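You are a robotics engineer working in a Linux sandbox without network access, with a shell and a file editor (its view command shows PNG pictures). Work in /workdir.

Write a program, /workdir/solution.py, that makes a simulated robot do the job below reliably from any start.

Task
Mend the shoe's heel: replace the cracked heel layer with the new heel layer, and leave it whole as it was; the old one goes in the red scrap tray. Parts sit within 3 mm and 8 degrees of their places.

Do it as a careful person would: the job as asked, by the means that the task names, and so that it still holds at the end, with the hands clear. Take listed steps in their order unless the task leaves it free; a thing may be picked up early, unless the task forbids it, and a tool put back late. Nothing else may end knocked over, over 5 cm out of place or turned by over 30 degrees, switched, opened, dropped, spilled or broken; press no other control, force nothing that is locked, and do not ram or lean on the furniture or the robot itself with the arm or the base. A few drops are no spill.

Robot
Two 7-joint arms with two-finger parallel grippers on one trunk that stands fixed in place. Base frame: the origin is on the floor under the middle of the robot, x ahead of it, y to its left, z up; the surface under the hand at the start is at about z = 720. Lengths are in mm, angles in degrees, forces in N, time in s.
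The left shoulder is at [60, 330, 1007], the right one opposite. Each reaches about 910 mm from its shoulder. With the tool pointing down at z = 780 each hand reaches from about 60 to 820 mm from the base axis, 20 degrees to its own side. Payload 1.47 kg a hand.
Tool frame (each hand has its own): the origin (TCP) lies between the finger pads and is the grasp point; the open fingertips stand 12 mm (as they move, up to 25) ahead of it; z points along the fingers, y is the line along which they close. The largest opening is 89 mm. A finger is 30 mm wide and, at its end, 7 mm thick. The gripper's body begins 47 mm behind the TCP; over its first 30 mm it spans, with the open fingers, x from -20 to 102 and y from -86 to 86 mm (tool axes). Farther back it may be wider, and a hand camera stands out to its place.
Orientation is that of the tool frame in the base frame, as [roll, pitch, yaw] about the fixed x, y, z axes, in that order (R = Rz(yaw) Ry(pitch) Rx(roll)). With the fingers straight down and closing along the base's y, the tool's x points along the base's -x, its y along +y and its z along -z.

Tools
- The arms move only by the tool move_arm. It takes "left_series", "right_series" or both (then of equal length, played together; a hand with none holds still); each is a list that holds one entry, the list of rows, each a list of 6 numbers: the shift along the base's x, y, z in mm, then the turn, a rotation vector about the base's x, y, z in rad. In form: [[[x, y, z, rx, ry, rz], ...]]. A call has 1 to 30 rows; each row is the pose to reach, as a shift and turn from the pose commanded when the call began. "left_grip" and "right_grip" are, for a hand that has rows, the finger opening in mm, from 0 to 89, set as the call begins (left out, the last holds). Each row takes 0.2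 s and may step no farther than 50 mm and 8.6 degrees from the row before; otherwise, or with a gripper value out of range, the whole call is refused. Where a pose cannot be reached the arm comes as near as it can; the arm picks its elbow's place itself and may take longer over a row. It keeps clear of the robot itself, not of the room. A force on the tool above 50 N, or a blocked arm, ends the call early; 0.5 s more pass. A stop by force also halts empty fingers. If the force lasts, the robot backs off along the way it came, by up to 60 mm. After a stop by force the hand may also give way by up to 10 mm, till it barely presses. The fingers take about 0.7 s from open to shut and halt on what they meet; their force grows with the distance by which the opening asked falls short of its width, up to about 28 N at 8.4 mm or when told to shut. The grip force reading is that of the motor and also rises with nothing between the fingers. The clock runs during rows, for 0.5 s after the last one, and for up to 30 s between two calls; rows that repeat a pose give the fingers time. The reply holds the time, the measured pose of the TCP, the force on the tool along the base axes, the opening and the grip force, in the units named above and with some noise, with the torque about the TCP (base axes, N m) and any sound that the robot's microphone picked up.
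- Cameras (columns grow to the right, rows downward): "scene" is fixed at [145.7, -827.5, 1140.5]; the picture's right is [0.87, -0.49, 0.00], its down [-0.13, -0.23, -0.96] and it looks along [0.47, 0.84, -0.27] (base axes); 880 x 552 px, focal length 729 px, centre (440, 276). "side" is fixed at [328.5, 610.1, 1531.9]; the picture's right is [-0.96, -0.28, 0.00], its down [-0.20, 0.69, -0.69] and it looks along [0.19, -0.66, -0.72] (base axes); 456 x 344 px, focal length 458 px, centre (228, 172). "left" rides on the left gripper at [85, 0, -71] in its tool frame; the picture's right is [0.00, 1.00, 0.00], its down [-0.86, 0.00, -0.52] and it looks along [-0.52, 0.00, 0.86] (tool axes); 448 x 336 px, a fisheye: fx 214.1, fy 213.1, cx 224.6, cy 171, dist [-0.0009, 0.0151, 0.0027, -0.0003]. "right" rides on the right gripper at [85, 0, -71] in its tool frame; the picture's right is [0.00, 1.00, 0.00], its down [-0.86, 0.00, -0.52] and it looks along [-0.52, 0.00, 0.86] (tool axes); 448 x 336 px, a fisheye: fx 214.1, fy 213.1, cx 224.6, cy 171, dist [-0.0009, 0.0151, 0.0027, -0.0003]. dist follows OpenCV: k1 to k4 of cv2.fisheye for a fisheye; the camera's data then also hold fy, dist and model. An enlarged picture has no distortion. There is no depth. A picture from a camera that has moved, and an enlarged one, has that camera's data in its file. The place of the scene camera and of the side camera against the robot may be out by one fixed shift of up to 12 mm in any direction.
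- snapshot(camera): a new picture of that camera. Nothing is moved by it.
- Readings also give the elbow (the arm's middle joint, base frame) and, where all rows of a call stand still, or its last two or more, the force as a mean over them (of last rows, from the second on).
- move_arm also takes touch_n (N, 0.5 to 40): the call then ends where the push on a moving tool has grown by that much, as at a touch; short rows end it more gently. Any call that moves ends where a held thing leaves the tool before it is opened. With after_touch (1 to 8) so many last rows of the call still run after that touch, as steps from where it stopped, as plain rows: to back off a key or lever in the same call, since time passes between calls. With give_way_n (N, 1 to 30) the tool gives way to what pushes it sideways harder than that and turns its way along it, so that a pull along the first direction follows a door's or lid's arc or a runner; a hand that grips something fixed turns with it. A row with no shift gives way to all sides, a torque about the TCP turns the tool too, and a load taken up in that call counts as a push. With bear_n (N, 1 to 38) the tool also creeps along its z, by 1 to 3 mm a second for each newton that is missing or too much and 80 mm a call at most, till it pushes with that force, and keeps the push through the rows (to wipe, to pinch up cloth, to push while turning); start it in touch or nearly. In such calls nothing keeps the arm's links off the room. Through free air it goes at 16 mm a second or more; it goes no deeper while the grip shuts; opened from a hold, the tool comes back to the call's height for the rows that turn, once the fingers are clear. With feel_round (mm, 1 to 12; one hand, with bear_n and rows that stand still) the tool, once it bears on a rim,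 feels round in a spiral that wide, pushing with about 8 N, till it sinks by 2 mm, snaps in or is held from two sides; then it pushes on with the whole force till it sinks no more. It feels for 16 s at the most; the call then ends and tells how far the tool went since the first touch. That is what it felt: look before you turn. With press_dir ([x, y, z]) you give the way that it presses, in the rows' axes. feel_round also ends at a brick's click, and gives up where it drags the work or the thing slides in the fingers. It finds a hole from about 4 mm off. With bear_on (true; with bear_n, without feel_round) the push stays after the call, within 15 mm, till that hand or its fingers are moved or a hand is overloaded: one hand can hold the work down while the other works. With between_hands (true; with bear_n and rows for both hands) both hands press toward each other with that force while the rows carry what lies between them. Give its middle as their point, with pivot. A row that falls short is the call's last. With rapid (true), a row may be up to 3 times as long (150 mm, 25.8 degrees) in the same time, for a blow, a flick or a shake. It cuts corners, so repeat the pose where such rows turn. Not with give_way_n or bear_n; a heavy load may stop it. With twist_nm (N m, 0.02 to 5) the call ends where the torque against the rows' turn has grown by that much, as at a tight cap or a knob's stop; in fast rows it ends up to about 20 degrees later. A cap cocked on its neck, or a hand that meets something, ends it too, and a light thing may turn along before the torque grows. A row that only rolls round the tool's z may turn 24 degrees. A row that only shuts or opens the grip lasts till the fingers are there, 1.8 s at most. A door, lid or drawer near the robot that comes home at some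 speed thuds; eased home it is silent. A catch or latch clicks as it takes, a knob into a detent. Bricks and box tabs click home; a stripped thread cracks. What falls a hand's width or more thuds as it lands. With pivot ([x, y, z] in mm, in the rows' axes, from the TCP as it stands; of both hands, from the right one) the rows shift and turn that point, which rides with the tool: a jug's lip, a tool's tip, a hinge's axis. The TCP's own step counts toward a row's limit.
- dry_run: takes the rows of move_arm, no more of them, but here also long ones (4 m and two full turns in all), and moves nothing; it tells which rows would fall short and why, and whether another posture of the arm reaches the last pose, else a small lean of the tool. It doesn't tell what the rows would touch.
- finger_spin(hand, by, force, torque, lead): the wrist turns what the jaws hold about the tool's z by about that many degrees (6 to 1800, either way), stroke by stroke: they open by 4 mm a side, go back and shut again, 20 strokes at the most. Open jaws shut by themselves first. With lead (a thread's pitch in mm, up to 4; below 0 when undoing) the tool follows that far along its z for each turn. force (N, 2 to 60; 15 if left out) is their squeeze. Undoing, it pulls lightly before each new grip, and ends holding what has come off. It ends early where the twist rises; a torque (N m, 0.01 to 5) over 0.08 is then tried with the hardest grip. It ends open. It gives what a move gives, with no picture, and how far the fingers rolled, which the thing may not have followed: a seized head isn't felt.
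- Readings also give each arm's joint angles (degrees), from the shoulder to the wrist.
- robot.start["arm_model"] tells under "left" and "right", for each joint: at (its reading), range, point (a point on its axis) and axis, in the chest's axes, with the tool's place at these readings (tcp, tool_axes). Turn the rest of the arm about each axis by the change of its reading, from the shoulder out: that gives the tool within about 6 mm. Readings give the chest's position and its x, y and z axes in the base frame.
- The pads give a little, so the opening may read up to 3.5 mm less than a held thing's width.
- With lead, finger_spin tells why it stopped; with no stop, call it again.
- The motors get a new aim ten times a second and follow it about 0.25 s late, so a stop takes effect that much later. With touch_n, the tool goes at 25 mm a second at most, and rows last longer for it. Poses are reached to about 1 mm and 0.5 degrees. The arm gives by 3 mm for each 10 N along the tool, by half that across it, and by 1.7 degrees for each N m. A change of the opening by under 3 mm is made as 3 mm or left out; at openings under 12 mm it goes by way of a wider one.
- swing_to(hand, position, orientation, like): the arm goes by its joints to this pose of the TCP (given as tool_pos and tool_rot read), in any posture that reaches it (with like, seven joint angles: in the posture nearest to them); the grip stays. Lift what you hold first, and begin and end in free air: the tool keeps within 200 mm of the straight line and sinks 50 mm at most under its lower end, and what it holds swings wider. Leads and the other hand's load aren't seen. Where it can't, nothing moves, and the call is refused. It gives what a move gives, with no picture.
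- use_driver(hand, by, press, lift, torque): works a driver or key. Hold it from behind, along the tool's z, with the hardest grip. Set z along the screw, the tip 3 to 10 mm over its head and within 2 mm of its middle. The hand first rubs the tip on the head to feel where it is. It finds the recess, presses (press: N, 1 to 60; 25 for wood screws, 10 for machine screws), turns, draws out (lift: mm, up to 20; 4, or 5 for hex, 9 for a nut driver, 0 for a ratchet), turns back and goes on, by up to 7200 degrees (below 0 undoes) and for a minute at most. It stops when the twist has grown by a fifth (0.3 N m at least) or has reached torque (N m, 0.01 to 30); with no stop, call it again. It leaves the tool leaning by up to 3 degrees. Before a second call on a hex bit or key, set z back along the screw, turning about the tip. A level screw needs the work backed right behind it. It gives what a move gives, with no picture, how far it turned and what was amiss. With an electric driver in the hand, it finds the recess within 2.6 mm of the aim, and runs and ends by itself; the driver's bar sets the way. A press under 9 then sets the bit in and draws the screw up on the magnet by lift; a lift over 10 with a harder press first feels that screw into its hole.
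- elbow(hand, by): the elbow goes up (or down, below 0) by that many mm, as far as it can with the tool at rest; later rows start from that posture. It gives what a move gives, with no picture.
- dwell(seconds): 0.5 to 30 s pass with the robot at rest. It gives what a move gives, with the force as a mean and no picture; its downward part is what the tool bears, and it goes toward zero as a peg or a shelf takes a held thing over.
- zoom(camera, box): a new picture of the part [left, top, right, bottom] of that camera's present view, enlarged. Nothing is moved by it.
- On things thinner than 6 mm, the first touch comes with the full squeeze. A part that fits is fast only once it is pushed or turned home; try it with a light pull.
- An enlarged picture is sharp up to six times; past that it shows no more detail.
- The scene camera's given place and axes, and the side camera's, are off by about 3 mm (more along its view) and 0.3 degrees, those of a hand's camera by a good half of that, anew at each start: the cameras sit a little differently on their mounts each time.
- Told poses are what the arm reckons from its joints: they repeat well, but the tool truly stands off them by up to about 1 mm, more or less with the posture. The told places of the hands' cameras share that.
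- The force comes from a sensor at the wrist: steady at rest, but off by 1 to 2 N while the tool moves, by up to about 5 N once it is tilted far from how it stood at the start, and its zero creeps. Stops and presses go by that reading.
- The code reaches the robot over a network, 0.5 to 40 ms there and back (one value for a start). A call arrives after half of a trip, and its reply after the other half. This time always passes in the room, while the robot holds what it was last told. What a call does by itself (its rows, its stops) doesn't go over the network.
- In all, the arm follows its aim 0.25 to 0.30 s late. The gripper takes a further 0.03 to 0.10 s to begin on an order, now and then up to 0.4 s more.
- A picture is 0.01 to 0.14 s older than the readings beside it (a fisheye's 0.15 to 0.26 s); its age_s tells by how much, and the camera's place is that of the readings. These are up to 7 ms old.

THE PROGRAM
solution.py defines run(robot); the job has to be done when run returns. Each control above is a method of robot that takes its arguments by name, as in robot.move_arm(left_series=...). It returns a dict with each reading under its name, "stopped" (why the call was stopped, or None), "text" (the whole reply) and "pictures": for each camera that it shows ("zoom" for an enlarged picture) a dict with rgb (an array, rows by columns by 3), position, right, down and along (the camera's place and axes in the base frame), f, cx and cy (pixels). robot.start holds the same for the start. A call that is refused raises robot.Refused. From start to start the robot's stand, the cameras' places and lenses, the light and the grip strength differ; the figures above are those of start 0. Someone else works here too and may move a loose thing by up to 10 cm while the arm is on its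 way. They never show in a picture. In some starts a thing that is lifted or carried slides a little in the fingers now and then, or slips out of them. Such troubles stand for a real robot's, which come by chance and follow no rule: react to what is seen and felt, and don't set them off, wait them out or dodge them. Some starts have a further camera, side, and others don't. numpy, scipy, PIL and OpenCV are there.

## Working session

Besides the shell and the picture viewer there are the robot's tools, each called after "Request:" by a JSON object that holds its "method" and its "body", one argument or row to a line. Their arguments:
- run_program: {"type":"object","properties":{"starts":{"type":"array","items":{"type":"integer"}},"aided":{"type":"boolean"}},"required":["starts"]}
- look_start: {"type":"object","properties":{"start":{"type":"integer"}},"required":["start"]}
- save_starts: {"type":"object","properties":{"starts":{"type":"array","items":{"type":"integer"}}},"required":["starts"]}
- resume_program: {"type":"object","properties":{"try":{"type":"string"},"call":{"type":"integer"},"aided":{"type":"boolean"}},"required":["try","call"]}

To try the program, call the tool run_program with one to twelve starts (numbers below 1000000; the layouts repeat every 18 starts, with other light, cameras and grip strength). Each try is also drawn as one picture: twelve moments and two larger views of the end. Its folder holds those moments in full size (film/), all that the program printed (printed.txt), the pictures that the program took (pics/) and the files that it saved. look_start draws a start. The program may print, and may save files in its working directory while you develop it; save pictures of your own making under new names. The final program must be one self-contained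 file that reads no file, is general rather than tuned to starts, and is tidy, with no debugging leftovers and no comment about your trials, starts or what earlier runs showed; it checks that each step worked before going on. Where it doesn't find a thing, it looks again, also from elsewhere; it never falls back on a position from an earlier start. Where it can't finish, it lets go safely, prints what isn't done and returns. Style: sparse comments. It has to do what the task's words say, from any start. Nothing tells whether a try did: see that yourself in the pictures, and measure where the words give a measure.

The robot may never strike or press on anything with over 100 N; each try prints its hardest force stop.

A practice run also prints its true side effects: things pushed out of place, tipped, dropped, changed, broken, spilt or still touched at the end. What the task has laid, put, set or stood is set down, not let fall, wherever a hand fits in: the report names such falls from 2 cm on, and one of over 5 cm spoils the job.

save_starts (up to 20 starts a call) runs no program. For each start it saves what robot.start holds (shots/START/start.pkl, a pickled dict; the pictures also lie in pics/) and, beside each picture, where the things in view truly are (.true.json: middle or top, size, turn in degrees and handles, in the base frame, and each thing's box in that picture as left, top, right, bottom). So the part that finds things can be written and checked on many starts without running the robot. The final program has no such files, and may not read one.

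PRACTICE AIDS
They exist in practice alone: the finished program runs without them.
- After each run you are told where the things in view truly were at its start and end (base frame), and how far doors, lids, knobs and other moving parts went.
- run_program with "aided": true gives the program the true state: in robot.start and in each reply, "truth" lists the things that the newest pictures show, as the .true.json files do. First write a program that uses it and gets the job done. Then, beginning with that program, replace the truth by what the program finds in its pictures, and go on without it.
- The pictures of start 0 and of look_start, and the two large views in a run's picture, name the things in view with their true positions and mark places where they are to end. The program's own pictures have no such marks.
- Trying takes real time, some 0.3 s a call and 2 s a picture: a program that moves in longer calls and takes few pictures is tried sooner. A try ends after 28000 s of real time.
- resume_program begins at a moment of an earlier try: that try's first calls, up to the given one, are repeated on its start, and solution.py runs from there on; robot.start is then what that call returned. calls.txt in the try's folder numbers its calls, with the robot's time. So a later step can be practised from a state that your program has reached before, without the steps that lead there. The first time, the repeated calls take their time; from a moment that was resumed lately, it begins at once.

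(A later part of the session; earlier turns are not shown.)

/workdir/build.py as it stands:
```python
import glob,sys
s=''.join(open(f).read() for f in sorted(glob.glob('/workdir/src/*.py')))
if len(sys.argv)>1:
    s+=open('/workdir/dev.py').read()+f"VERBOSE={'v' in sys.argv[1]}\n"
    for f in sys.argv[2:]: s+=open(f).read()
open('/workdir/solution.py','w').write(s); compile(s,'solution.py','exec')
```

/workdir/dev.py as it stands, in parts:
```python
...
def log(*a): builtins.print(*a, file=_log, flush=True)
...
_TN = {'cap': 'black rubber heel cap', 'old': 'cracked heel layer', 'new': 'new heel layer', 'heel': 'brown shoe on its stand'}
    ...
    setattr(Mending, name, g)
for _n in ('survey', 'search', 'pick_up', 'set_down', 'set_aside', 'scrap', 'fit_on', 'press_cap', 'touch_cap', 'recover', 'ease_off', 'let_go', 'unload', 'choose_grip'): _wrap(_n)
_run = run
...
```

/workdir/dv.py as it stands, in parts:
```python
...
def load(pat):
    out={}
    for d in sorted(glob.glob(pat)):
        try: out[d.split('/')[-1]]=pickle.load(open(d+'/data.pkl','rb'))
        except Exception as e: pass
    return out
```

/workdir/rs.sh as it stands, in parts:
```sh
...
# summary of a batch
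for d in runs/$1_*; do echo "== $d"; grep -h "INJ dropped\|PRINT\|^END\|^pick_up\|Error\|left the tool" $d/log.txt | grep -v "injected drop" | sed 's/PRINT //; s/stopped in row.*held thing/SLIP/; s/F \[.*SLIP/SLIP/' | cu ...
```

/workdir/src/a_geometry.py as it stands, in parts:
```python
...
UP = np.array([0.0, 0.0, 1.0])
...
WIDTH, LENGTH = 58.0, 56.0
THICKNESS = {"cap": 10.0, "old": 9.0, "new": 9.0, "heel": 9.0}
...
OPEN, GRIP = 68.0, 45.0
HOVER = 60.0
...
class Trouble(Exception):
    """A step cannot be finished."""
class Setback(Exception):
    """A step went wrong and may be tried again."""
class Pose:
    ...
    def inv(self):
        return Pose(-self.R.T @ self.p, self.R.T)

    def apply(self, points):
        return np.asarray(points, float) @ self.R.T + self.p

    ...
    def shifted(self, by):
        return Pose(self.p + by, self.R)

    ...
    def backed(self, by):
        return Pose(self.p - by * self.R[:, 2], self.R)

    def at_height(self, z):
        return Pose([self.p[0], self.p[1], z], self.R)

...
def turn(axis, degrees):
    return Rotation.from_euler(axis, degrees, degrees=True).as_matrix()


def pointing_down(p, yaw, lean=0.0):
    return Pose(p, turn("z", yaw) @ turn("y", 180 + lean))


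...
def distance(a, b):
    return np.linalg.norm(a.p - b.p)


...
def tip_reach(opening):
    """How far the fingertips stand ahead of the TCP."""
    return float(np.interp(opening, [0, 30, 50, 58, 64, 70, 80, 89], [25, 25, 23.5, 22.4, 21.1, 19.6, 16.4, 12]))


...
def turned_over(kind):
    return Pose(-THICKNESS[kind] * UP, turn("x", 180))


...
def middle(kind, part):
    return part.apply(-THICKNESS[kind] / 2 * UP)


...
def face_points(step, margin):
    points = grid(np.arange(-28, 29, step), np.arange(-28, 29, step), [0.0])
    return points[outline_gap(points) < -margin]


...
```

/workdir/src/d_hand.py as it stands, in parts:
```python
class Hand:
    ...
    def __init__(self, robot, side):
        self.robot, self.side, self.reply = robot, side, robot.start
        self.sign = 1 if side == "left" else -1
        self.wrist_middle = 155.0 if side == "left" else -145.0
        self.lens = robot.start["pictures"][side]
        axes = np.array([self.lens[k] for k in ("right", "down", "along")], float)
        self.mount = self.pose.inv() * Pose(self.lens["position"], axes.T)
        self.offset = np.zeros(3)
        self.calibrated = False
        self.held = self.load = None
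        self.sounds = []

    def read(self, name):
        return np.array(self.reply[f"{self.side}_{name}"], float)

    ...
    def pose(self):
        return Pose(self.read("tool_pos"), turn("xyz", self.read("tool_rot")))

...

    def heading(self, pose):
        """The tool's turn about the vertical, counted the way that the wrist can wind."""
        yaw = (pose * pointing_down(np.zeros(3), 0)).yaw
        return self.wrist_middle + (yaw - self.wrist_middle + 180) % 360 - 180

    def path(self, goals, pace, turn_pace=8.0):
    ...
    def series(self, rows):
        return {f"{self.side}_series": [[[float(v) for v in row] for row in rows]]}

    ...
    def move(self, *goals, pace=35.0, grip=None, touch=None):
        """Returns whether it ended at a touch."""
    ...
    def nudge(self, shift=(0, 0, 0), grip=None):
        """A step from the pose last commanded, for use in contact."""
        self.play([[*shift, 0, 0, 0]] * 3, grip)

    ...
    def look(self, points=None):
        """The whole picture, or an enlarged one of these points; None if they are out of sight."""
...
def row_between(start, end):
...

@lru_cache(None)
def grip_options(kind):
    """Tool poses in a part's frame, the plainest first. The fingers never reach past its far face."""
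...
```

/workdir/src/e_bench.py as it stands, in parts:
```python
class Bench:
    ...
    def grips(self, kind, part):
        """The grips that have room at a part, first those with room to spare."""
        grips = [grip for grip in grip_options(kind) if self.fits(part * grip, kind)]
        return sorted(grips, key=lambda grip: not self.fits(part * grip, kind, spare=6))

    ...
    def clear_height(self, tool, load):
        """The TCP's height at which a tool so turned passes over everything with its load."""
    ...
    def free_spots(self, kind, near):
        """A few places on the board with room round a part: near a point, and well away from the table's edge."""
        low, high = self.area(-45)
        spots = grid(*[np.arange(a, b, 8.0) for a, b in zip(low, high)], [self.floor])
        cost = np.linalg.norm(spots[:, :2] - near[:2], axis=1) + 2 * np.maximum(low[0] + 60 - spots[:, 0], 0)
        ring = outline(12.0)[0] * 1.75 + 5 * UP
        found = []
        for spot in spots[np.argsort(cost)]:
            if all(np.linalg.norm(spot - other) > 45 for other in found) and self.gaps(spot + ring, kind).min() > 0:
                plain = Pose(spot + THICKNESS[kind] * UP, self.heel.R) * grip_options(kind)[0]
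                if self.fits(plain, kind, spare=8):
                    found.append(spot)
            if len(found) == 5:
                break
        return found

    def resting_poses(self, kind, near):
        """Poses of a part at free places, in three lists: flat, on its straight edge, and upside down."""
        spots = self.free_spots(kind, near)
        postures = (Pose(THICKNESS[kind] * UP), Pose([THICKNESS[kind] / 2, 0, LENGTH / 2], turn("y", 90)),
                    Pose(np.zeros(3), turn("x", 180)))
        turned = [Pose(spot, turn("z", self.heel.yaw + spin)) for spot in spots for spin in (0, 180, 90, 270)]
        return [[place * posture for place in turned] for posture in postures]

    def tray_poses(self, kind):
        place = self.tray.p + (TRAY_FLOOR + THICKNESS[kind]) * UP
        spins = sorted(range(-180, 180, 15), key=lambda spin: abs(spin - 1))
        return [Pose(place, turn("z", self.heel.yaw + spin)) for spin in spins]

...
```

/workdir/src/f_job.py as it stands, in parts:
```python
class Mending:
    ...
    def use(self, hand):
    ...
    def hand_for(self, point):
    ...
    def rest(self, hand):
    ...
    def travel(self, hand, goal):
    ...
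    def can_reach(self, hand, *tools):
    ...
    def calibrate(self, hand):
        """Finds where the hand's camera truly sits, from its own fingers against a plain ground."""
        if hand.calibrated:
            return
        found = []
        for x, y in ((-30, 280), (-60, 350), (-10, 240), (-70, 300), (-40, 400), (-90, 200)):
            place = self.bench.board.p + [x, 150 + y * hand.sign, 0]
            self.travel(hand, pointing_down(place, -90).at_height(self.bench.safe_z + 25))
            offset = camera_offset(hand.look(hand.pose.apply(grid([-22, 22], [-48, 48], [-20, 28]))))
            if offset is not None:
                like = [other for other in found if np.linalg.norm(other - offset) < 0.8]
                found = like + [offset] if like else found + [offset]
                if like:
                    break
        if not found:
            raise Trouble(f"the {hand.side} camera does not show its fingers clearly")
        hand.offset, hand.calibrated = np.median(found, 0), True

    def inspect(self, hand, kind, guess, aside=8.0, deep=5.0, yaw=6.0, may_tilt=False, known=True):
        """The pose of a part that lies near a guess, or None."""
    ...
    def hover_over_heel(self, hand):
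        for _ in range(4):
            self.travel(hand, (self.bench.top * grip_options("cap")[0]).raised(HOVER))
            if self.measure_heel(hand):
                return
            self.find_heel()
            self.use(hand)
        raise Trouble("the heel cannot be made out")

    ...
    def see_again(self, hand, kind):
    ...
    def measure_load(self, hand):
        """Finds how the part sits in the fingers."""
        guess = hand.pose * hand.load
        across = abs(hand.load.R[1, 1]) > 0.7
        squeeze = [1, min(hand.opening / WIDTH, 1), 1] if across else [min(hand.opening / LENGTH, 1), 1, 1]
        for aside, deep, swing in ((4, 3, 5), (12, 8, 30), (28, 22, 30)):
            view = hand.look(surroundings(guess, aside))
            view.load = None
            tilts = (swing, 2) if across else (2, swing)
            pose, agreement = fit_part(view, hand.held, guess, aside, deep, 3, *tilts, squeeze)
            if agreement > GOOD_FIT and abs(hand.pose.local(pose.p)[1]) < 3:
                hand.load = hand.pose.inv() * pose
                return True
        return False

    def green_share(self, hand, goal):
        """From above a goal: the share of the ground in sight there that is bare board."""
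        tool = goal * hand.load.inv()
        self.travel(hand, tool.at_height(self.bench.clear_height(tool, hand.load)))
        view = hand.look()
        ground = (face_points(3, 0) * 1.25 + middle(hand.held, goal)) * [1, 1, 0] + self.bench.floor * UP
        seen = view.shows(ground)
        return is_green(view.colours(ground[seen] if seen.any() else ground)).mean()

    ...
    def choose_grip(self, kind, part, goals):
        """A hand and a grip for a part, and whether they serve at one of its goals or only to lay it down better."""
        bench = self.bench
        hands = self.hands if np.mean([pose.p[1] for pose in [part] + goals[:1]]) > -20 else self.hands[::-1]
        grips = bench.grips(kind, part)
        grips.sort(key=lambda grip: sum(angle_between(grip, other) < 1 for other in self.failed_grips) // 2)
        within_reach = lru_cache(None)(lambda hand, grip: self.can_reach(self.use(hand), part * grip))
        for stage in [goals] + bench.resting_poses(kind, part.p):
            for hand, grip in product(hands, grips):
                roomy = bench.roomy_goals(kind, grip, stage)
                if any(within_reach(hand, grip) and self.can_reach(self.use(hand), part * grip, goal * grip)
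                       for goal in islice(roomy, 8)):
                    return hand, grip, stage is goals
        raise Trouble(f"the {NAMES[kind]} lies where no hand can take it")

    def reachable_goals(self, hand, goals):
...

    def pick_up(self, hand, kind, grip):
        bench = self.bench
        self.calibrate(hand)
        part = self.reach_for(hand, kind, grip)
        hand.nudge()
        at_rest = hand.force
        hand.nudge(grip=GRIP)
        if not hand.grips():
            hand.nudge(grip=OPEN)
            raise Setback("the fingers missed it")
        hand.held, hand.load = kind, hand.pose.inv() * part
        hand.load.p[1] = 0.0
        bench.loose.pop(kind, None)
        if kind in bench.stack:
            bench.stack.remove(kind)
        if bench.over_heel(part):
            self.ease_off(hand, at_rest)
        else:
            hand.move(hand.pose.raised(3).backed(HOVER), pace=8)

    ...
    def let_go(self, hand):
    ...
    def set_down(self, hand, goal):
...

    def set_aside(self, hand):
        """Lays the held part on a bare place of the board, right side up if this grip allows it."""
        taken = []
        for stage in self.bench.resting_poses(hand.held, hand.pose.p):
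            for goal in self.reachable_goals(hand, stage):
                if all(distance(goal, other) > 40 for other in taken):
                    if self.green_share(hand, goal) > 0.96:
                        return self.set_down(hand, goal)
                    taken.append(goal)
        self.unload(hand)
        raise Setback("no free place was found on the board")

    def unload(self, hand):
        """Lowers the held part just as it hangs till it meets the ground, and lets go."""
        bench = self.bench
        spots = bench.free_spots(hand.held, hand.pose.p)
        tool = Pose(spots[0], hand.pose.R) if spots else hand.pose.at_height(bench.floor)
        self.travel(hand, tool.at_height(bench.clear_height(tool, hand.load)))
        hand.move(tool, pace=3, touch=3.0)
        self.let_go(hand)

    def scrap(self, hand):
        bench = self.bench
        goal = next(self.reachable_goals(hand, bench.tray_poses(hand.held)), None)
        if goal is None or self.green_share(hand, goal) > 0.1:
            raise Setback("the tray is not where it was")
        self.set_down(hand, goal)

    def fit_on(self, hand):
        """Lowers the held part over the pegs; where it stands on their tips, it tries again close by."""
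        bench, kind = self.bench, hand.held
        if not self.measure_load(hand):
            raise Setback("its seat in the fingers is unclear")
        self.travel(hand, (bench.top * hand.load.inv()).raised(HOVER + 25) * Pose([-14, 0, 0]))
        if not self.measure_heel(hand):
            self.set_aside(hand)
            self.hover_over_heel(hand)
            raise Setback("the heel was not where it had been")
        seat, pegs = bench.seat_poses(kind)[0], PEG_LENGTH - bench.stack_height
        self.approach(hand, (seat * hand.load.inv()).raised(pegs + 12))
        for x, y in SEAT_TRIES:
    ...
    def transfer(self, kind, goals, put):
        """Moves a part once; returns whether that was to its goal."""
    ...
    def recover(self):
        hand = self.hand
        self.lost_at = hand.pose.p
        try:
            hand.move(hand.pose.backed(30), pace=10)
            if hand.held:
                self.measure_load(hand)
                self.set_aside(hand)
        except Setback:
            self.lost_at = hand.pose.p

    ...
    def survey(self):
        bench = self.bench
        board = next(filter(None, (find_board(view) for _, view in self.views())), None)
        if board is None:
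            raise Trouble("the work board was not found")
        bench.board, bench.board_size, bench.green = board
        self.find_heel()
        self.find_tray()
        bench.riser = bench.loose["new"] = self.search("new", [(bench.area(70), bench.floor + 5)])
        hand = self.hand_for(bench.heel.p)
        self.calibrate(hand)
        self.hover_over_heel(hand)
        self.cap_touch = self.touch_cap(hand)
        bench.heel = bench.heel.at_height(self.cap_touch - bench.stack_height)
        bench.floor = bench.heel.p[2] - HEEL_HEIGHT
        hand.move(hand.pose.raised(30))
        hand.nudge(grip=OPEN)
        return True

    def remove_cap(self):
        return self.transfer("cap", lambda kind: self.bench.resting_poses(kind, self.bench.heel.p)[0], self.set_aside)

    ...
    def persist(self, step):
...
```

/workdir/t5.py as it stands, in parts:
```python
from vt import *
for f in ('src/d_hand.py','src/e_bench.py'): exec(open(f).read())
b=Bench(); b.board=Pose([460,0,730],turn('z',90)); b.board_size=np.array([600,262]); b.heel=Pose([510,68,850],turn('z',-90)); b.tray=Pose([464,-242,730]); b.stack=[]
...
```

```bash
cd /workdir && sed -n '20,140p' runs/023_start23/log.txt | sed 's/gap \[.*//; s/stopped in row/st/; s/left hand would fall short//' | cut -c1-150
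```

```text
  bear 1.5 0.5/0.0 0.3/0.0 -2.8/0.1 -8.2/0.1 -0.4/5.1 -> [461.   63.3 888.5] [-0.1 -0.1 -0.4]
set_aside #33 t45.5 left
   #36 t49.1 l [361.2 129.1 908.7] F [0. 0. 0.] w 63.6 0.1 ['heard: thud'] 
INJ dropped cap at [361.2 129.1 908.7] -> [377.0, 127.0, 735.0] -132.0 180
PRINT Setback: injected drop.
recover #38 t50.5
STEP 0
search #39 t52.3 cap  
  fit cap #43 ag 0.94 [377.1 127.7 741.3] yaw -131.6 tilt 0.0 ERR [0.1 0.7 1.3] 0.4 truetilt 180 
choose_grip #43 t53.9 cap [377.4 127.3 729.8] 
pick_up #45 t53.9 left cap [ 28.7  -0.  -28.6]
  fit cap #48 ag 0.91 [377.1 125.7 731.3] yaw 88.0 tilt 180.0 ERR [ 0.1 -1.3 -8.7] -140.0 truetilt 180 
  fit cap #51 ag 0.92 [377.6 126.2 729.4] yaw 88.8 tilt 180.0 ERR [  0.6  -0.8 -10.6] -139.2 truetilt 180 
set_aside #54 t74.8 left
   dry : row 10, 13, 14, 15, 16, 17 (row 10: the arm would meet the robot's body; short by 6.0 mm and 7.0 degrees; another posture 
   dry : row 11, 12, 13, 14 (row 11: joint 5, 6 at its end (1 is at the shoulder); short by 4.0 mm and 3.0 degrees; another posture
   dry : row 10, 12, 13, 14, 15, 16, 17, 18 (row 10: the arm would meet the robot's body; short by 3.0 mm and 4.0 degrees; another 
unload #76 t90.4 left
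   #81 t105.9 l [ 320.9 -147.5  758.9] F [-0.4 -0.8 -0.2] w 56.0 22.9 [] st 14 (left hand): the force on the tool changed by as much as 
let_go #81 t105.9 left
PRINT Setback: no free place was found on the board.
recover #83 t109.3
STEP 0
search #84 t110.9 cap  
  fit cap #90 ag 0.93 [ 350.3 -147.   737.4] yaw -179.6 tilt 0.0 ERR [-0.7 -0.  -2.6] -0.6 truetilt 180 
choose_grip #90 t119.2 cap [ 349.3 -146.4  729.8] 
pick_up #93 t124.0 left cap [ 33.2  -0.  -27.2]
  fit cap #96 ag 0.94 [ 350.  -149.   731.5] yaw -110.6 tilt 180.0 ERR [-1.  -2.  -8.5] 68.4 truetilt 180 
PRINT Setback: the fingers have no room there.
recover #96 t134.6
STEP 0
choose_grip #97 t136.6 cap [ 351.  -149.   729.8] 
pick_up #99 t136.6 left cap [ 33.2  -0.  -29.5]
  fit cap #102 ag 0.94 [ 350.  -148.9  731.5] yaw 168.5 tilt 180.0 ERR [-1.  -1.9 -8.5] -12.5 truetilt 180 
  fit cap #105 ag 0.95 [ 349.7 -149.1  731.4] yaw -95.1 tilt 180.0 ERR [-1.3 -2.1 -8.6] 83.9 truetilt 180 
set_aside #108 t156.0 left
set_down #112 t159.8 left [ 321.  -147.   729.8]
  fit cap #115 ag 0.98 [ 271.8 -148.8  764.1] yaw -23.0 tilt 179.6 ERR [-0.2 -1.8 -8.9] 156.0 truetilt 180 
   #117 t172.4 l [ 288.  -144.8  760. ] F [-0.3 -1.   0. ] w 56.0 22.8 [] st 7 (left hand): the force on the tool changed by as much as w
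let_go #117 t172.4 left
  fit cap #120 ag 0.96 [ 321.  -146.8  731.5] yaw -5.7 tilt 180.0 ERR [-1.  -1.8 -8.5] 174.3 truetilt 180 
STEP 0
choose_grip #120 t175.7 cap [ 322.  -146.8  729.8] 
pick_up #122 t175.7 left cap [ 23.   -0.  -24.6]
  fit cap #125 ag 0.94 [ 322.4 -146.8  730.3] yaw 115.7 tilt 180.0 ERR [ 0.4 -1.8 -9.7] -64.3 truetilt 180 
  fit cap #128 ag 0.84 [ 322.8 -147.1  730.6] yaw -40.4 tilt 180.0 ERR [ 0.8 -2.1 -9.4] 139.6 truetilt 180 
  fit cap #128 ag 0.84 [ 322.8 -147.1  730.7] yaw -159.7 tilt 179.9 ERR [ 0.8 -2.1 -9.3] 20.3 truetilt 180 
  fit cap #128 ag 0.83 [ 322.2 -146.9  729.7] yaw -31.0 tilt 178.6 ERR [  0.2  -1.9 -10.3] 149.0 truetilt 180 
set_aside #131 t197.8 left
set_down #134 t200.1 left [ 321.  -147.   729.8]
  fit cap #136 ag 0.94 [ 322.1 -149.1  789.9] yaw -99.9 tilt 179.5 ERR [  1.1  -2.1 -10.1] 80.1 truetilt 180 
   #138 t210.0 l [ 297.8 -145.1  755.4] F [-0.1 -0.1  0.6] w 56.0 22.9 [] st 7 (left hand): the force on the tool changed by as much as w
let_go #138 t210.0 left
  fit cap #141 ag 0.93 [ 321.5 -147.1  730.7] yaw 177.2 tilt 180.0 ERR [ 0.5 -2.1 -9.3] -2.8 truetilt 180 
STEP 0
choose_grip #141 t213.3 cap [ 321.2 -147.1  729.8] 
pick_up #143 t213.3 left cap [ 14.   -0.  -24.6]
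  fit cap #145 ag 0.93 [ 321.8 -147.4  730.6] yaw -147.9 tilt 180.0 ERR [ 0.8 -2.4 -9.4] 32.1 truetilt 180 
  fit cap #148 ag 0.88 [ 321.6 -147.1  730.8] yaw -100.1 tilt 180.0 ERR [ 0.6 -2.1 -9.2] 79.9 truetilt 180 
set_aside #151 t228.2 left
set_down #154 t232.9 left [321.   29.  729.8]
  fit cap #156 ag 0.93 [319.6  27.1 790.4] yaw -23.6 tilt 179.9 ERR [-2.4 -2.9 -9.6] -113.6 truetilt 180 
   #158 t242.8 l [322.9  44.2 754.5] F [0.1 0.  0.1] w 56.0 22.8 [] st 7 (left hand): the force on the tool changed by as much as w
let_go #158 t242.8 left
  fit cap #161 ag 0.94 [321.4  27.6 730.7] yaw 118.8 tilt 180.0 ERR [-1.6 -3.4 -9.3] 28.8 truetilt 180 
STEP 0
choose_grip #161 t246.1 cap [321.4  28.  729.8] 
pick_up #163 t246.1 left cap [  4.9  -0.  -29.1]
  fit cap #166 ag 0.77 [321.1  27.2 729.4] yaw -102.9 tilt 180.0 ERR [ -1.9  -3.8 -10.6] 167.1 truetilt 180 
  fit cap #166 ag 0.77 [321.   27.  729.6] yaw -129.3 tilt 179.7 ERR [ -2.   -4.  -10.4] 140.7 truetilt 180 
  fit cap #166 ag 0.77 [321.   27.  729.6] yaw -116.7 tilt 179.7 ERR [ -2.   -4.  -10.4] 153.3 truetilt 180 
  fit cap #169 ag 0.75 [321.1  26.7 729.6] yaw -17.4 tilt 180.0 ERR [ -1.9  -4.3 -10.4] -107.4 truetilt 180 
  fit cap #169 ag 0.75 [321.2  26.9 729.5] yaw -21.3 tilt 179.8 ERR [ -1.8  -4.1 -10.5] -111.3 truetilt 180 
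  fit cap #169 ag 0.75 [321.2  26.9 729.5] yaw -19.4 tilt 179.8 ERR [ -1.8  -4.1 -10.5] -109.4 truetilt 180 
set_aside #172 t268.5 left
set_down #176 t274.3 left [321.   24.  757.8]
  fit cap #179 ag 0.82 [318.8  73.8 785.8] yaw -89.5 tilt 90.3 ERR [-1.2 -7.2 -4.2] 87.5 truetilt 90 
   #181 t286.9 l [322.8  54.5 758. ] F [0. 0. 1.] w 56.0 22.1 [] st 7 (left hand): the force on the tool changed by as much as w
let_go #181 t286.9 left
  fit cap #184 ag 0.87 [321.5  24.4 759.3] yaw -89.9 tilt 90.0 ERR [-1.5 -6.6 -3.7] 0.1 truetilt 90 
STEP 0
choose_grip #184 t290.2 cap [321.5  24.4 759.3] 
pick_up #186 t290.2 left cap [-6.2  0.  17.2]
  fit cap #189 ag 0.95 [321.4  22.4 757.2] yaw -90.2 tilt 90.0 ERR [-1.6 -8.6 -5.8] -0.2 truetilt 90 
PRINT Setback: it is not where it was.
recover #189 t300.9
STEP 0
search #190 t302.8 cap  
  fit cap #195 ag 0.62 [460.4  68.1 859.8] yaw -90.7 tilt 0.0 ERR [137.4  37.1  96.8] -0.7 truetilt 90 
  fit cap #195 ag 0.65 [460.   68.2 860.3] yaw -90.8 tilt 0.6 ERR [137.   37.2  97.3] -0.8 truetilt 90 
  fit cap #195 ag 0.65 [460.   68.2 860.3] yaw -90.8 tilt 0.6 ERR [137.   37.2  97.3] -0.8 truetilt 90 
  fit cap #196 ag 0.27 [ 457.2 -121.4  859.1] yaw 44.9 tilt 0.0 ERR [ 134.2 -152.4   96.1] 134.9 truetilt 90 
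  fit cap #196 ag 0.28 [ 454.9 -118.4  861.4] yaw 40.4 tilt 2.2 ERR [ 131.9 -149.4   98.4] 130.4 truetilt 90 
  fit cap #196 ag 0.29 [ 452.3 -114.4  869.9] yaw 48.1 tilt 10.0 ERR [ 129.3 -145.4  106.9] 138.1 truetilt 90 
  fit cap #197 ag 0.62 [460.6  68.  859.6] yaw -90.7 tilt 0.0 ERR [137.6  37.   96.6] -0.7 truetilt 90 
  fit cap #197 ag 0.66 [459.9  68.1 860.4] yaw -90.8 tilt 0.7 ERR [136.9  37.1  97.4] -0.8 truetilt 90 
  fit cap #197 ag 0.65 [460.   68.1 860.3] yaw -90.8 tilt 0.7 ERR [137.   37.1  97.3] -0.8 truetilt 90 
  fit cap #198 ag 0.39 [449.1 -66.8 860.7] yaw 176.7 tilt 0.0 ERR [126.1 -97.8  97.7] -93.3 truetilt 90 
  fit cap #198 ag 0.45 [445.2 -62.4 866.6] yaw -178.5 tilt 6.6 ERR [122.2 -93.4 103.6] -88.5 truetilt 90 
  fit cap #198 ag 0.46 [442.8 -58.8 871.5] yaw -173.6 tilt 17.9 ERR [119.8 -89.8 108.5] -83.6 truetilt 90 
  fit cap #203 ag 0.80 [459.9  67.4 855.8] yaw -90.0 tilt 0.0 ERR [136.9  36.4  92.8] 0.0 truetilt 90 
  fit cap #203 ag 0.80 [459.9  67.4 855.8] yaw -90.0 tilt 0.0 ERR [136.9  36.4  92.8] 0.0 truetilt 90 
  fit cap #203 ag 0.71 [463.1  69.4 850.8] yaw -90.2 tilt 2.1 ERR [140.1  38.4  87.8] -0.2 truetilt 90 
  fit cap #204 ag 0.79 [459.8  67.4 855.8] yaw -90.0 tilt 0.0 ERR [136.8  36.4  92.8] 0.0 truetilt 90 
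  fit cap #204 ag 0.79 [459.8  67.4 855.8] yaw -90.0 tilt 0.1 ERR [136.8  36.4  92.8] 0.0 truetilt 90 
  fit cap #204 ag 0.71 [463.   69.5 850.8] yaw -90.3 tilt 2.1 ERR [140.   38.5  87.8] -0.3 truetilt 90 
  fit cap #205 ag 0.37 [520.9  81.4 749.8] yaw 179.8 tilt 0.0 ERR [197.9  50.4 -13.2] -90.2 truetilt 90 
  fit cap #205 ag 0.38 [522.4  81.8 747.9] yaw 179.1 tilt 5.3 ERR [199.4  50.8 -15.1] -90.9 truetilt 90 
  fit cap #205 ag 0.40 [522.4  80.1 742.9] yaw -178.2 tilt 45.3 ERR [199.4  49.1 -20.1] -88.2 truetilt 90 
  fit cap #206 ag 0.35 [ 456.4 -121.2  857.3] yaw 50.6 tilt 0.0 ERR [ 133.4 -152.2   94.3] 140.6 truetilt 90 
  fit cap #206 ag 0.36 [ 455.3 -119.5  859.4] yaw 49.4 tilt 1.3 ERR [ 132.3 -150.5   96.4] 139.4 truetilt 90 
  fit cap #206 ag 0.38 [ 445.3 -100.6  888.7] yaw 57.6 tilt 21.1 ERR [ 122.3 -131.6  125.7] 147.6 truetilt 90 
  fit cap #211 ag 0.89 [460.7  68.5 858. ] yaw -90.0 tilt 0.0 ERR [137.7  37.5  95. ] 0.0 truetilt 90 
  fit cap #212 ag 0.89 [460.8  68.4 857.9] yaw -89.9 tilt 0.0 ERR [137.8  37.4  94.9] 0.1 truetilt 90 
  fit cap #213 ag 0.46 [209.4 -75.  723.9] yaw 0.0 tilt 0.0 ERR [-113.6 -106.   -39.1] 90.0 truetilt 90 
  fit cap #213 ag 0.50 [208.7 -75.4 723.2] yaw 0.5 tilt 3.9 ERR [-114.3 -106.4  -39.8] 90.5 truetilt 90 
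  fit cap #213 ag 0.49 [208.8 -75.4 723.3] yaw 0.5 tilt 4.0 ERR [-114.2 -106.4  -39.7] 90.5 truetilt 90 
  fit cap #214 ag 0.35 [447.  -49.1 894.6] yaw 90.0 tilt 0.0 ERR [124.  -80.1 131.6] 180.0 truetilt 90 
  fit cap #214 ag 0.36 [448.4 -47.2 898. ] yaw 87.6 tilt 6.3 ERR [125.4 -78.2 135. ] 177.6 truetilt 90 
  fit cap #214 ag 0.49 [463.  -48.  893.7] yaw 89.2 tilt 30.9 ERR [140.  -79.  130.7] 179.2 truetilt 90 
  fit cap #218 ag 0.42 [323.   21.3 758.8] yaw 89.9 tilt 0.0 ERR [ 0.  -9.7 -4.2] 179.9 truetilt 90 
```

View /workdir/runs/023_start23/film.png

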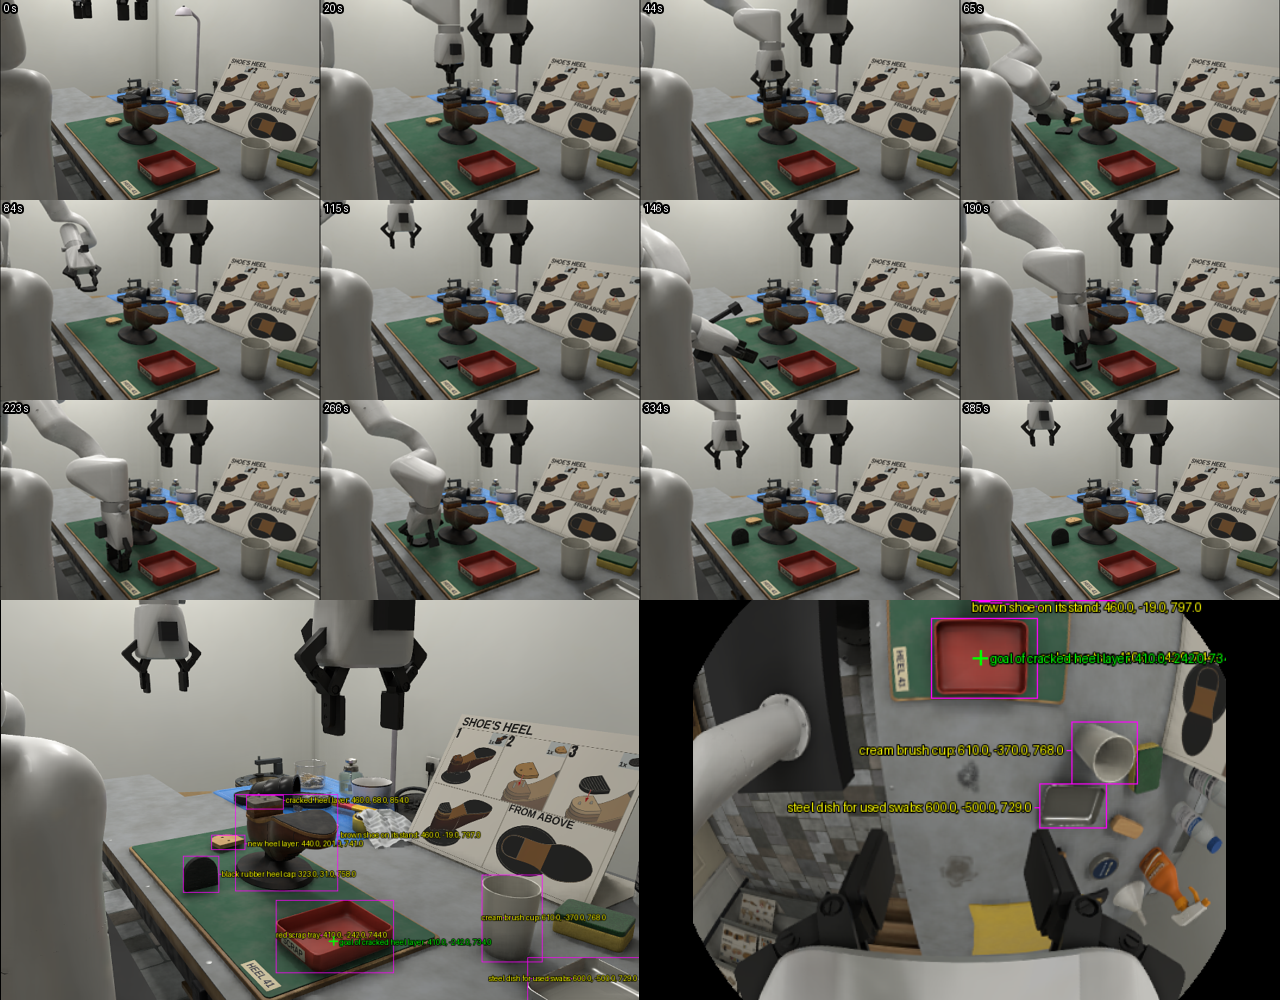

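```bash
cd /workdir && cat > x_meet.py <<'EOF'
def _meet(self):
    for h in self.hands: self.rest(h)
    for h in self.hands:
        for x, y, z in ((380, 0, 1000), (450, 0, 1000), (520, 0, 1000), (450, 80, 1000), (450, 0, 1080)):
            for az in (0, 25):
                res = []
                for spin in (0, 90, 180, 270):
                    t = Pose([x, y, z], turn('z', az) @ pointing_down([0, 0, 0], 90 * h.sign, 90).R @ turn('z', spin))
                    t = t.backed(20)
                    poses = next(p for p in (h.path([t.backed(60), t], 35 * k, 8 * k) for k in range(1, 20)) if len(p) <= 31)
                    txt = h.robot.dry_run(**h.series([row_between(poses[0], q) for q in poses[1:]]))['text']
                    res.append(f"{spin}(h{h.heading(t):.0f}):" + ('ok' if 'fall short' not in txt else 'NO'))
                log('MEET', h.side, x, y, z, az, *res)
    raise Trouble('test')
Mending.survey = _meet
EOF
python3 build.py q x_meet.py
```

```text
(no output)
```

Request:
{"method": "run_program", "body": {
  "starts": [0]
}}

```text
start 0: the program ran to its end; ended at 15 s after 83 calls; force stops 0; side effects: none; picture: runs/024_start0/film.png
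truly, at the start (base frame, mm): new heel layer middle [490.0, 201.0, 741.0], turned -82.0 degrees; black rubber heel cap middle [510.0, 68.0, 864.0], turned -90.0 degrees; cracked heel layer middle [510.0, 68.0, 854.0], turned -90.0 degrees; heel scrap top [460.0, -240.0, 734.0], turned -90.0 degrees; brown shoe on its stand middle [510.0, -20.0, 797.0], turned -90.0 degrees; red scrap tray middle [460.0, -240.0, 744.0], turned -90.0 degrees; green work board middle [460.0, 0.0, 728.0], turned -90.0 degrees
truly, at the end (base frame, mm): new heel layer middle [490.0, 201.0, 741.0], turned -82.0 degrees; black rubber heel cap middle [510.0, 68.0, 864.0], turned -90.0 degrees; cracked heel layer middle [510.0, 68.0, 854.0], turned -90.0 degrees; heel scrap top [460.0, -240.0, 734.0], turned -90.0 degrees; red scrap tray middle [460.0, -240.0, 744.0], turned -90.0 degrees; cream brush cup middle [660.0, -370.0, 768.0], turned -90.0 degrees; brown shoe on its stand middle [510.0, -20.0, 797.0], turned -90.0 degrees
Stopped: test. Not done: find the shoe, the tray and the new layer; take the cap off; put the cracked layer in the scrap tray; fit the new layer; press the cap home.
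```

```bash
cd /workdir && grep "MEET" runs/024_start0/log.txt | cut -c1-200
```

```text
MEET left 380 0 1000 0 0(h90):NO 90(h0):NO 180(h270):ok 270(h180):ok
MEET left 380 0 1000 25 0(h115):ok 90(h25):NO 180(h295):ok 270(h205):ok
MEET left 450 0 1000 0 0(h90):NO 90(h0):ok 180(h270):ok 270(h180):ok
MEET left 450 0 1000 25 0(h115):ok 90(h25):ok 180(h295):ok 270(h205):ok
MEET left 520 0 1000 0 0(h90):NO 90(h0):ok 180(h270):ok 270(h180):ok
MEET left 520 0 1000 25 0(h115):ok 90(h25):ok 180(h295):ok 270(h205):ok
MEET left 450 80 1000 0 0(h90):NO 90(h0):ok 180(h270):ok 270(h180):ok
MEET left 450 80 1000 25 0(h115):ok 90(h25):ok 180(h295):ok 270(h205):ok
MEET left 450 0 1080 0 0(h90):NO 90(h0):NO 180(h270):ok 270(h180):ok
MEET left 450 0 1080 25 0(h115):ok 90(h25):NO 180(h295):ok 270(h205):ok
MEET right 380 0 1000 0 0(h-90):ok 90(h-180):ok 180(h-270):ok 270(h0):ok
MEET right 380 0 1000 25 0(h-65):ok 90(h-155):ok 180(h-245):ok 270(h25):ok
MEET right 450 0 1000 0 0(h-90):ok 90(h-180):ok 180(h-270):ok 270(h0):ok
MEET right 450 0 1000 25 0(h-65):ok 90(h-155):ok 180(h-245):ok 270(h25):ok
MEET right 520 0 1000 0 0(h-90):ok 90(h-180):ok 180(h-270):ok 270(h0):ok
MEET right 520 0 1000 25 0(h-65):ok 90(h-155):ok 180(h-245):ok 270(h25):ok
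MEET right 450 80 1000 0 0(h-90):ok 90(h-180):ok 180(h-270):ok 270(h0):ok
MEET right 450 80 1000 25 0(h-65):ok 90(h-155):ok 180(h-245):ok 270(h25):ok
MEET right 450 0 1080 0 0(h-90):ok 90(h-180):ok 180(h-270):ok 270(h0):ok
MEET right 450 0 1080 25 0(h-65):ok 90(h-155):ok 180(h-245):ok 270(h25):ok
```

```bash
cd /workdir && cat > ed.py <<'EOF'
def sub(p, a, b):
    p='/workdir/src/'+p; s=open(p).read(); assert s.count(a)>=1, (p,a); open(p,'w').write(s.replace(a,b))
def cut(p, a, b, new):
    p='/workdir/src/'+p; s=open(p).read(); i=s.index(a); j=s.index(b,i); open(p,'w').write(s[:i]+new+s[j:])
EOF
python3 - <<'EOF'
from ed import *
cut('d_hand.py','@lru_cache(None)\ndef grip_options','    grips = [grip for','''def grip_pose(kind, spin=0, lean=0, x=None, short=2.2):
    """A tool pose in a part's frame, with the fingers' lowest corner at x and just short of its far face."""
    x = 4 * (spin % 180 == 0) if x is None else x
    corner = Pose([-15 * np.sign(lean), 0, tip_reach(WIDTH)])
    return pointing_down([x, 0, short - THICKNESS[kind]], spin, lean) * corner.inv()


@lru_cache(None)
def grip_options(kind):
    """The ways to take a part from either face, the plainest first."""
    options = []
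    for lean, (spin, cost) in product((0, 18, -18, 32, -32, 46, 56), ((0, 0), (180, 1.5), (90, 2), (270, 2))):
        for x, short in product((4, 14, 23) if spin % 180 == 0 else (0,), (2.2, 4.5)):
            options.append((cost + abs(lean) / 6 + x / 15 + 2 * short, grip_pose(kind, spin, lean, x, short)))
''')
sub('d_hand.py','''    def heading(self''','''    def holds_by_sides(self):
        return abs(self.load.R[1, 1]) > 0.7

    def heading(self''')
cut('e_bench.py','    def resting_poses','    def tray_poses','''    def resting_poses(self, kind, near):
        return [Pose(spot + THICKNESS[kind] * UP, turn("z", self.heel.yaw + spin))
                for spot in self.free_spots(kind, near) for spin in (0, 180, 90, 270)]

    def meeting_poses(self, side):
        """Poses of a part in free air between the hands, with its upper face turned to one side."""
        for x, swing, spin in product((450, 510, 400), (0, 25, -25), (0, 90, 180, 270)):
            yield Pose([x, 0, self.safe_z + 130], turn("z", swing) @ turn("x", -90 * side) @ turn("z", spin))

''')
sub('e_bench.py','grip_options(kind)[0]','grip_pose(kind)')
sub('f_job.py','grip_options("cap")[0]','grip_pose("cap")')
sub('f_job.py','''        if hand.calibrated:
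            return
''','')
sub('f_job.py','hand.offset, hand.calibrated = np.median(found, 0), True','hand.offset = np.median(found, 0)')
sub('d_hand.py','        self.calibrated = False\n','')
sub('f_job.py','''        self.calibrate(hand)
        part = self.reach_for''','''        part = self.reach_for''')
sub('f_job.py','''        hand = self.hand_for(bench.heel.p)
        self.calibrate(hand)
''','''        for hand in self.hands[::-1]:
            self.calibrate(self.use(hand))
        hand = self.hand_for(bench.heel.p)
''')
sub('f_job.py','across = abs(hand.load.R[1, 1]) > 0.7','across = hand.holds_by_sides()')
sub('f_job.py','''        tool = goal * hand.load.inv()
        self.travel(hand, tool.at_height(self.bench.clear_height(tool, hand.load)))
        view = hand.look()
        ground = (face_points(3, 0) * 1.25 + middle(hand.held, goal)) * [1, 1, 0] + self.bench.floor * UP
''','''        tool = pointing_down(goal.p, hand.heading(goal * hand.load.inv()))
        self.travel(hand, tool.at_height(self.bench.clear_height(tool, hand.load)))
        view = hand.look()
        ground = goal.at_height(self.bench.floor).apply(face_points(3, 0) * 1.25)
''')
sub('f_job.py','for stage in [goals] + bench.resting_poses(kind, part.p):','for stage in (goals, bench.resting_poses(kind, part.p), [part]):')
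cut('f_job.py','    def set_aside','    def scrap(','''    def set_aside(self, hand):
        """Lays the held part on a bare place of the board, right side up."""
        if hand.held == "cap" and hand.load.R[2, 2] > 0:
            hand = self.hand_over(hand)
        taken = []
        for goal in self.reachable_goals(hand, self.bench.resting_poses(hand.held, hand.pose.p)):
            if all(distance(goal, other) > 40 for other in taken):
                if self.green_share(hand, goal) > 0.96:
                    return self.set_down(hand, goal)
                taken.append(goal)
        self.unload(hand)

    def unload(self, hand):
        """Lowers the held part just as it hangs till it meets the ground, and lets go."""
        bench, part = self.bench, hand.pose * hand.load
        spots = bench.free_spots(hand.held, part.p) if bench.heel else []
        tools = (hand.pose.shifted(spot - part.p) for spot in spots)
        tool = next((t for t in tools if self.can_reach(hand, t)), hand.pose.at_height(bench.floor))
        self.travel(hand, tool.at_height(bench.clear_height(tool, hand.load)))
        hand.move(tool, pace=3, touch=3.0)
        self.let_go(hand)

    def hand_over(self, giver):
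        """Turns a part over by passing it to the other hand, which takes its two free edges from the far side."""
        taker, kind = self.hands[1 - self.hands.index(giver)], giver.held
        self.use(giver)
        grips = [grip_pose(kind, spin) for spin in ((90, 270) if giver.holds_by_sides() else (0, 180))]
        for part, grip in product(self.bench.meeting_poses(taker.sign), grips):
            if self.can_reach(giver, part * giver.load.inv()) and self.can_reach(taker, part * grip):
                break
        else:
            raise Setback("the hands cannot meet")
        self.travel(giver, part * giver.load.inv())
        self.measure_load(giver)
        part = giver.pose * giver.load
        self.travel(taker, (part * grip).backed(HOVER))
        part = self.inspect(taker, kind, part, aside=5) or part
        taker.move((part * grip).backed(22))
        if taker.move(part * grip, pace=4, touch=4.0):
            raise Setback("the fingers met something")
        self.close_on(taker, kind, part)
        self.hand = taker
        self.let_go(giver)
        self.use(taker)
        self.measure_load(taker)
        return taker

''')
sub('f_job.py','''        hand.nudge(grip=GRIP)
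        if not hand.grips():
            hand.nudge(grip=OPEN)
            raise Setback("the fingers missed it")
        hand.held, hand.load = kind, hand.pose.inv() * part
        hand.load.p[1] = 0.0
''','''        self.close_on(hand, kind, part)
''')
sub('f_job.py','''    def pick_up(self''','''    def close_on(self, hand, kind, part):
        hand.nudge(grip=GRIP)
        if not hand.grips():
            hand.nudge(grip=OPEN)
            raise Setback("the fingers missed it")
        hand.held, hand.load = kind, hand.pose.inv() * part
        hand.load.p[1] = 0.0

    def pick_up(self''')
sub('f_job.py','''            hand.move(hand.pose.backed(30), pace=10)
            if hand.held:''','''            for each in sorted(self.hands, key=lambda h: bool(h.held)):
                each.move(each.pose.backed(30), pace=10)
            if hand.held:''')
sub('f_job.py','self.bench.resting_poses(kind, self.bench.heel.p)[0]','self.bench.resting_poses(kind, self.bench.heel.p)')
EOF
sed -i "s/'unload', 'choose_grip')/'unload', 'choose_grip', 'hand_over')/" dev.py
cat > x_flip.py <<'EOF'
_rc = Mending.remove_cap
def _flip(self):
    b = self.bench; kind = 'cap'
    _tf = true_frame
    globals()['true_frame'] = lambda v, k, p: p
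    b.loose[kind] = b.loose[kind] * turned_over(kind)
    self.transfer(kind, lambda k: b.resting_poses(k, b.loose[k].p), self.set_aside)
    globals()['true_frame'] = _tf
    self.see_again(self.hand, kind); log('CAP tilt', b.loose[kind].tilt, _T[_TN[kind]]['tilt'])
    self.persist(lambda: _rc(self))
    log('CAP tilt', b.loose[kind].tilt, _T[_TN[kind]]['tilt'])
    raise Trouble('test')
Mending.scrap_old = _flip
EOF
python3 build.py q x_flip.py
```

```text
(no output)
```

Request:
{"method": "run_program", "body": {
  "starts": [1],
  "aided": true
}}

```text
start 1: the program ran to its end; ended at 366 s after 317 calls; force stops 0; side effects: heel top on the floor; picture: runs/025_start1/film.png
truly, at the start (base frame, mm): new heel layer middle [490.0, 251.0, 741.0], turned -82.0 degrees; black rubber heel cap middle [510.0, 118.0, 864.0], turned -90.0 degrees; cracked heel layer middle [510.0, 118.0, 854.0], turned -90.0 degrees; heel scrap top [460.0, -190.0, 734.0], turned -90.0 degrees; brown shoe on its stand middle [510.0, 30.0, 797.0], turned -90.0 degrees; green work board middle [460.0, 50.0, 728.0], turned -90.0 degrees; red scrap tray middle [460.0, -190.0, 744.0], turned -90.0 degrees
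truly, at the end (base frame, mm): new heel layer middle [490.0, 251.0, 741.0], turned -82.0 degrees; black rubber heel cap middle [283.0, 130.0, 5.0], turned -169.0 degrees; cracked heel layer middle [510.0, 118.0, 854.0], turned -87.0 degrees; heel scrap top [460.0, -190.0, 734.0], turned -90.0 degrees; red scrap tray middle [460.0, -190.0, 744.0], turned -90.0 degrees; cream brush cup middle [660.0, -320.0, 768.0], turned -90.0 degrees; brown shoe on its stand middle [510.0, 30.0, 797.0], turned -90.0 degrees; steel dish for used swabs middle [650.0, -450.0, 729.0], turned -2.0 degrees; green work board middle [460.0, 50.0, 728.0], turned -90.0 degrees
Stopped: the heel cap was not found. Not done: put the cracked layer in the scrap tray; fit the new layer; press the cap home.
```

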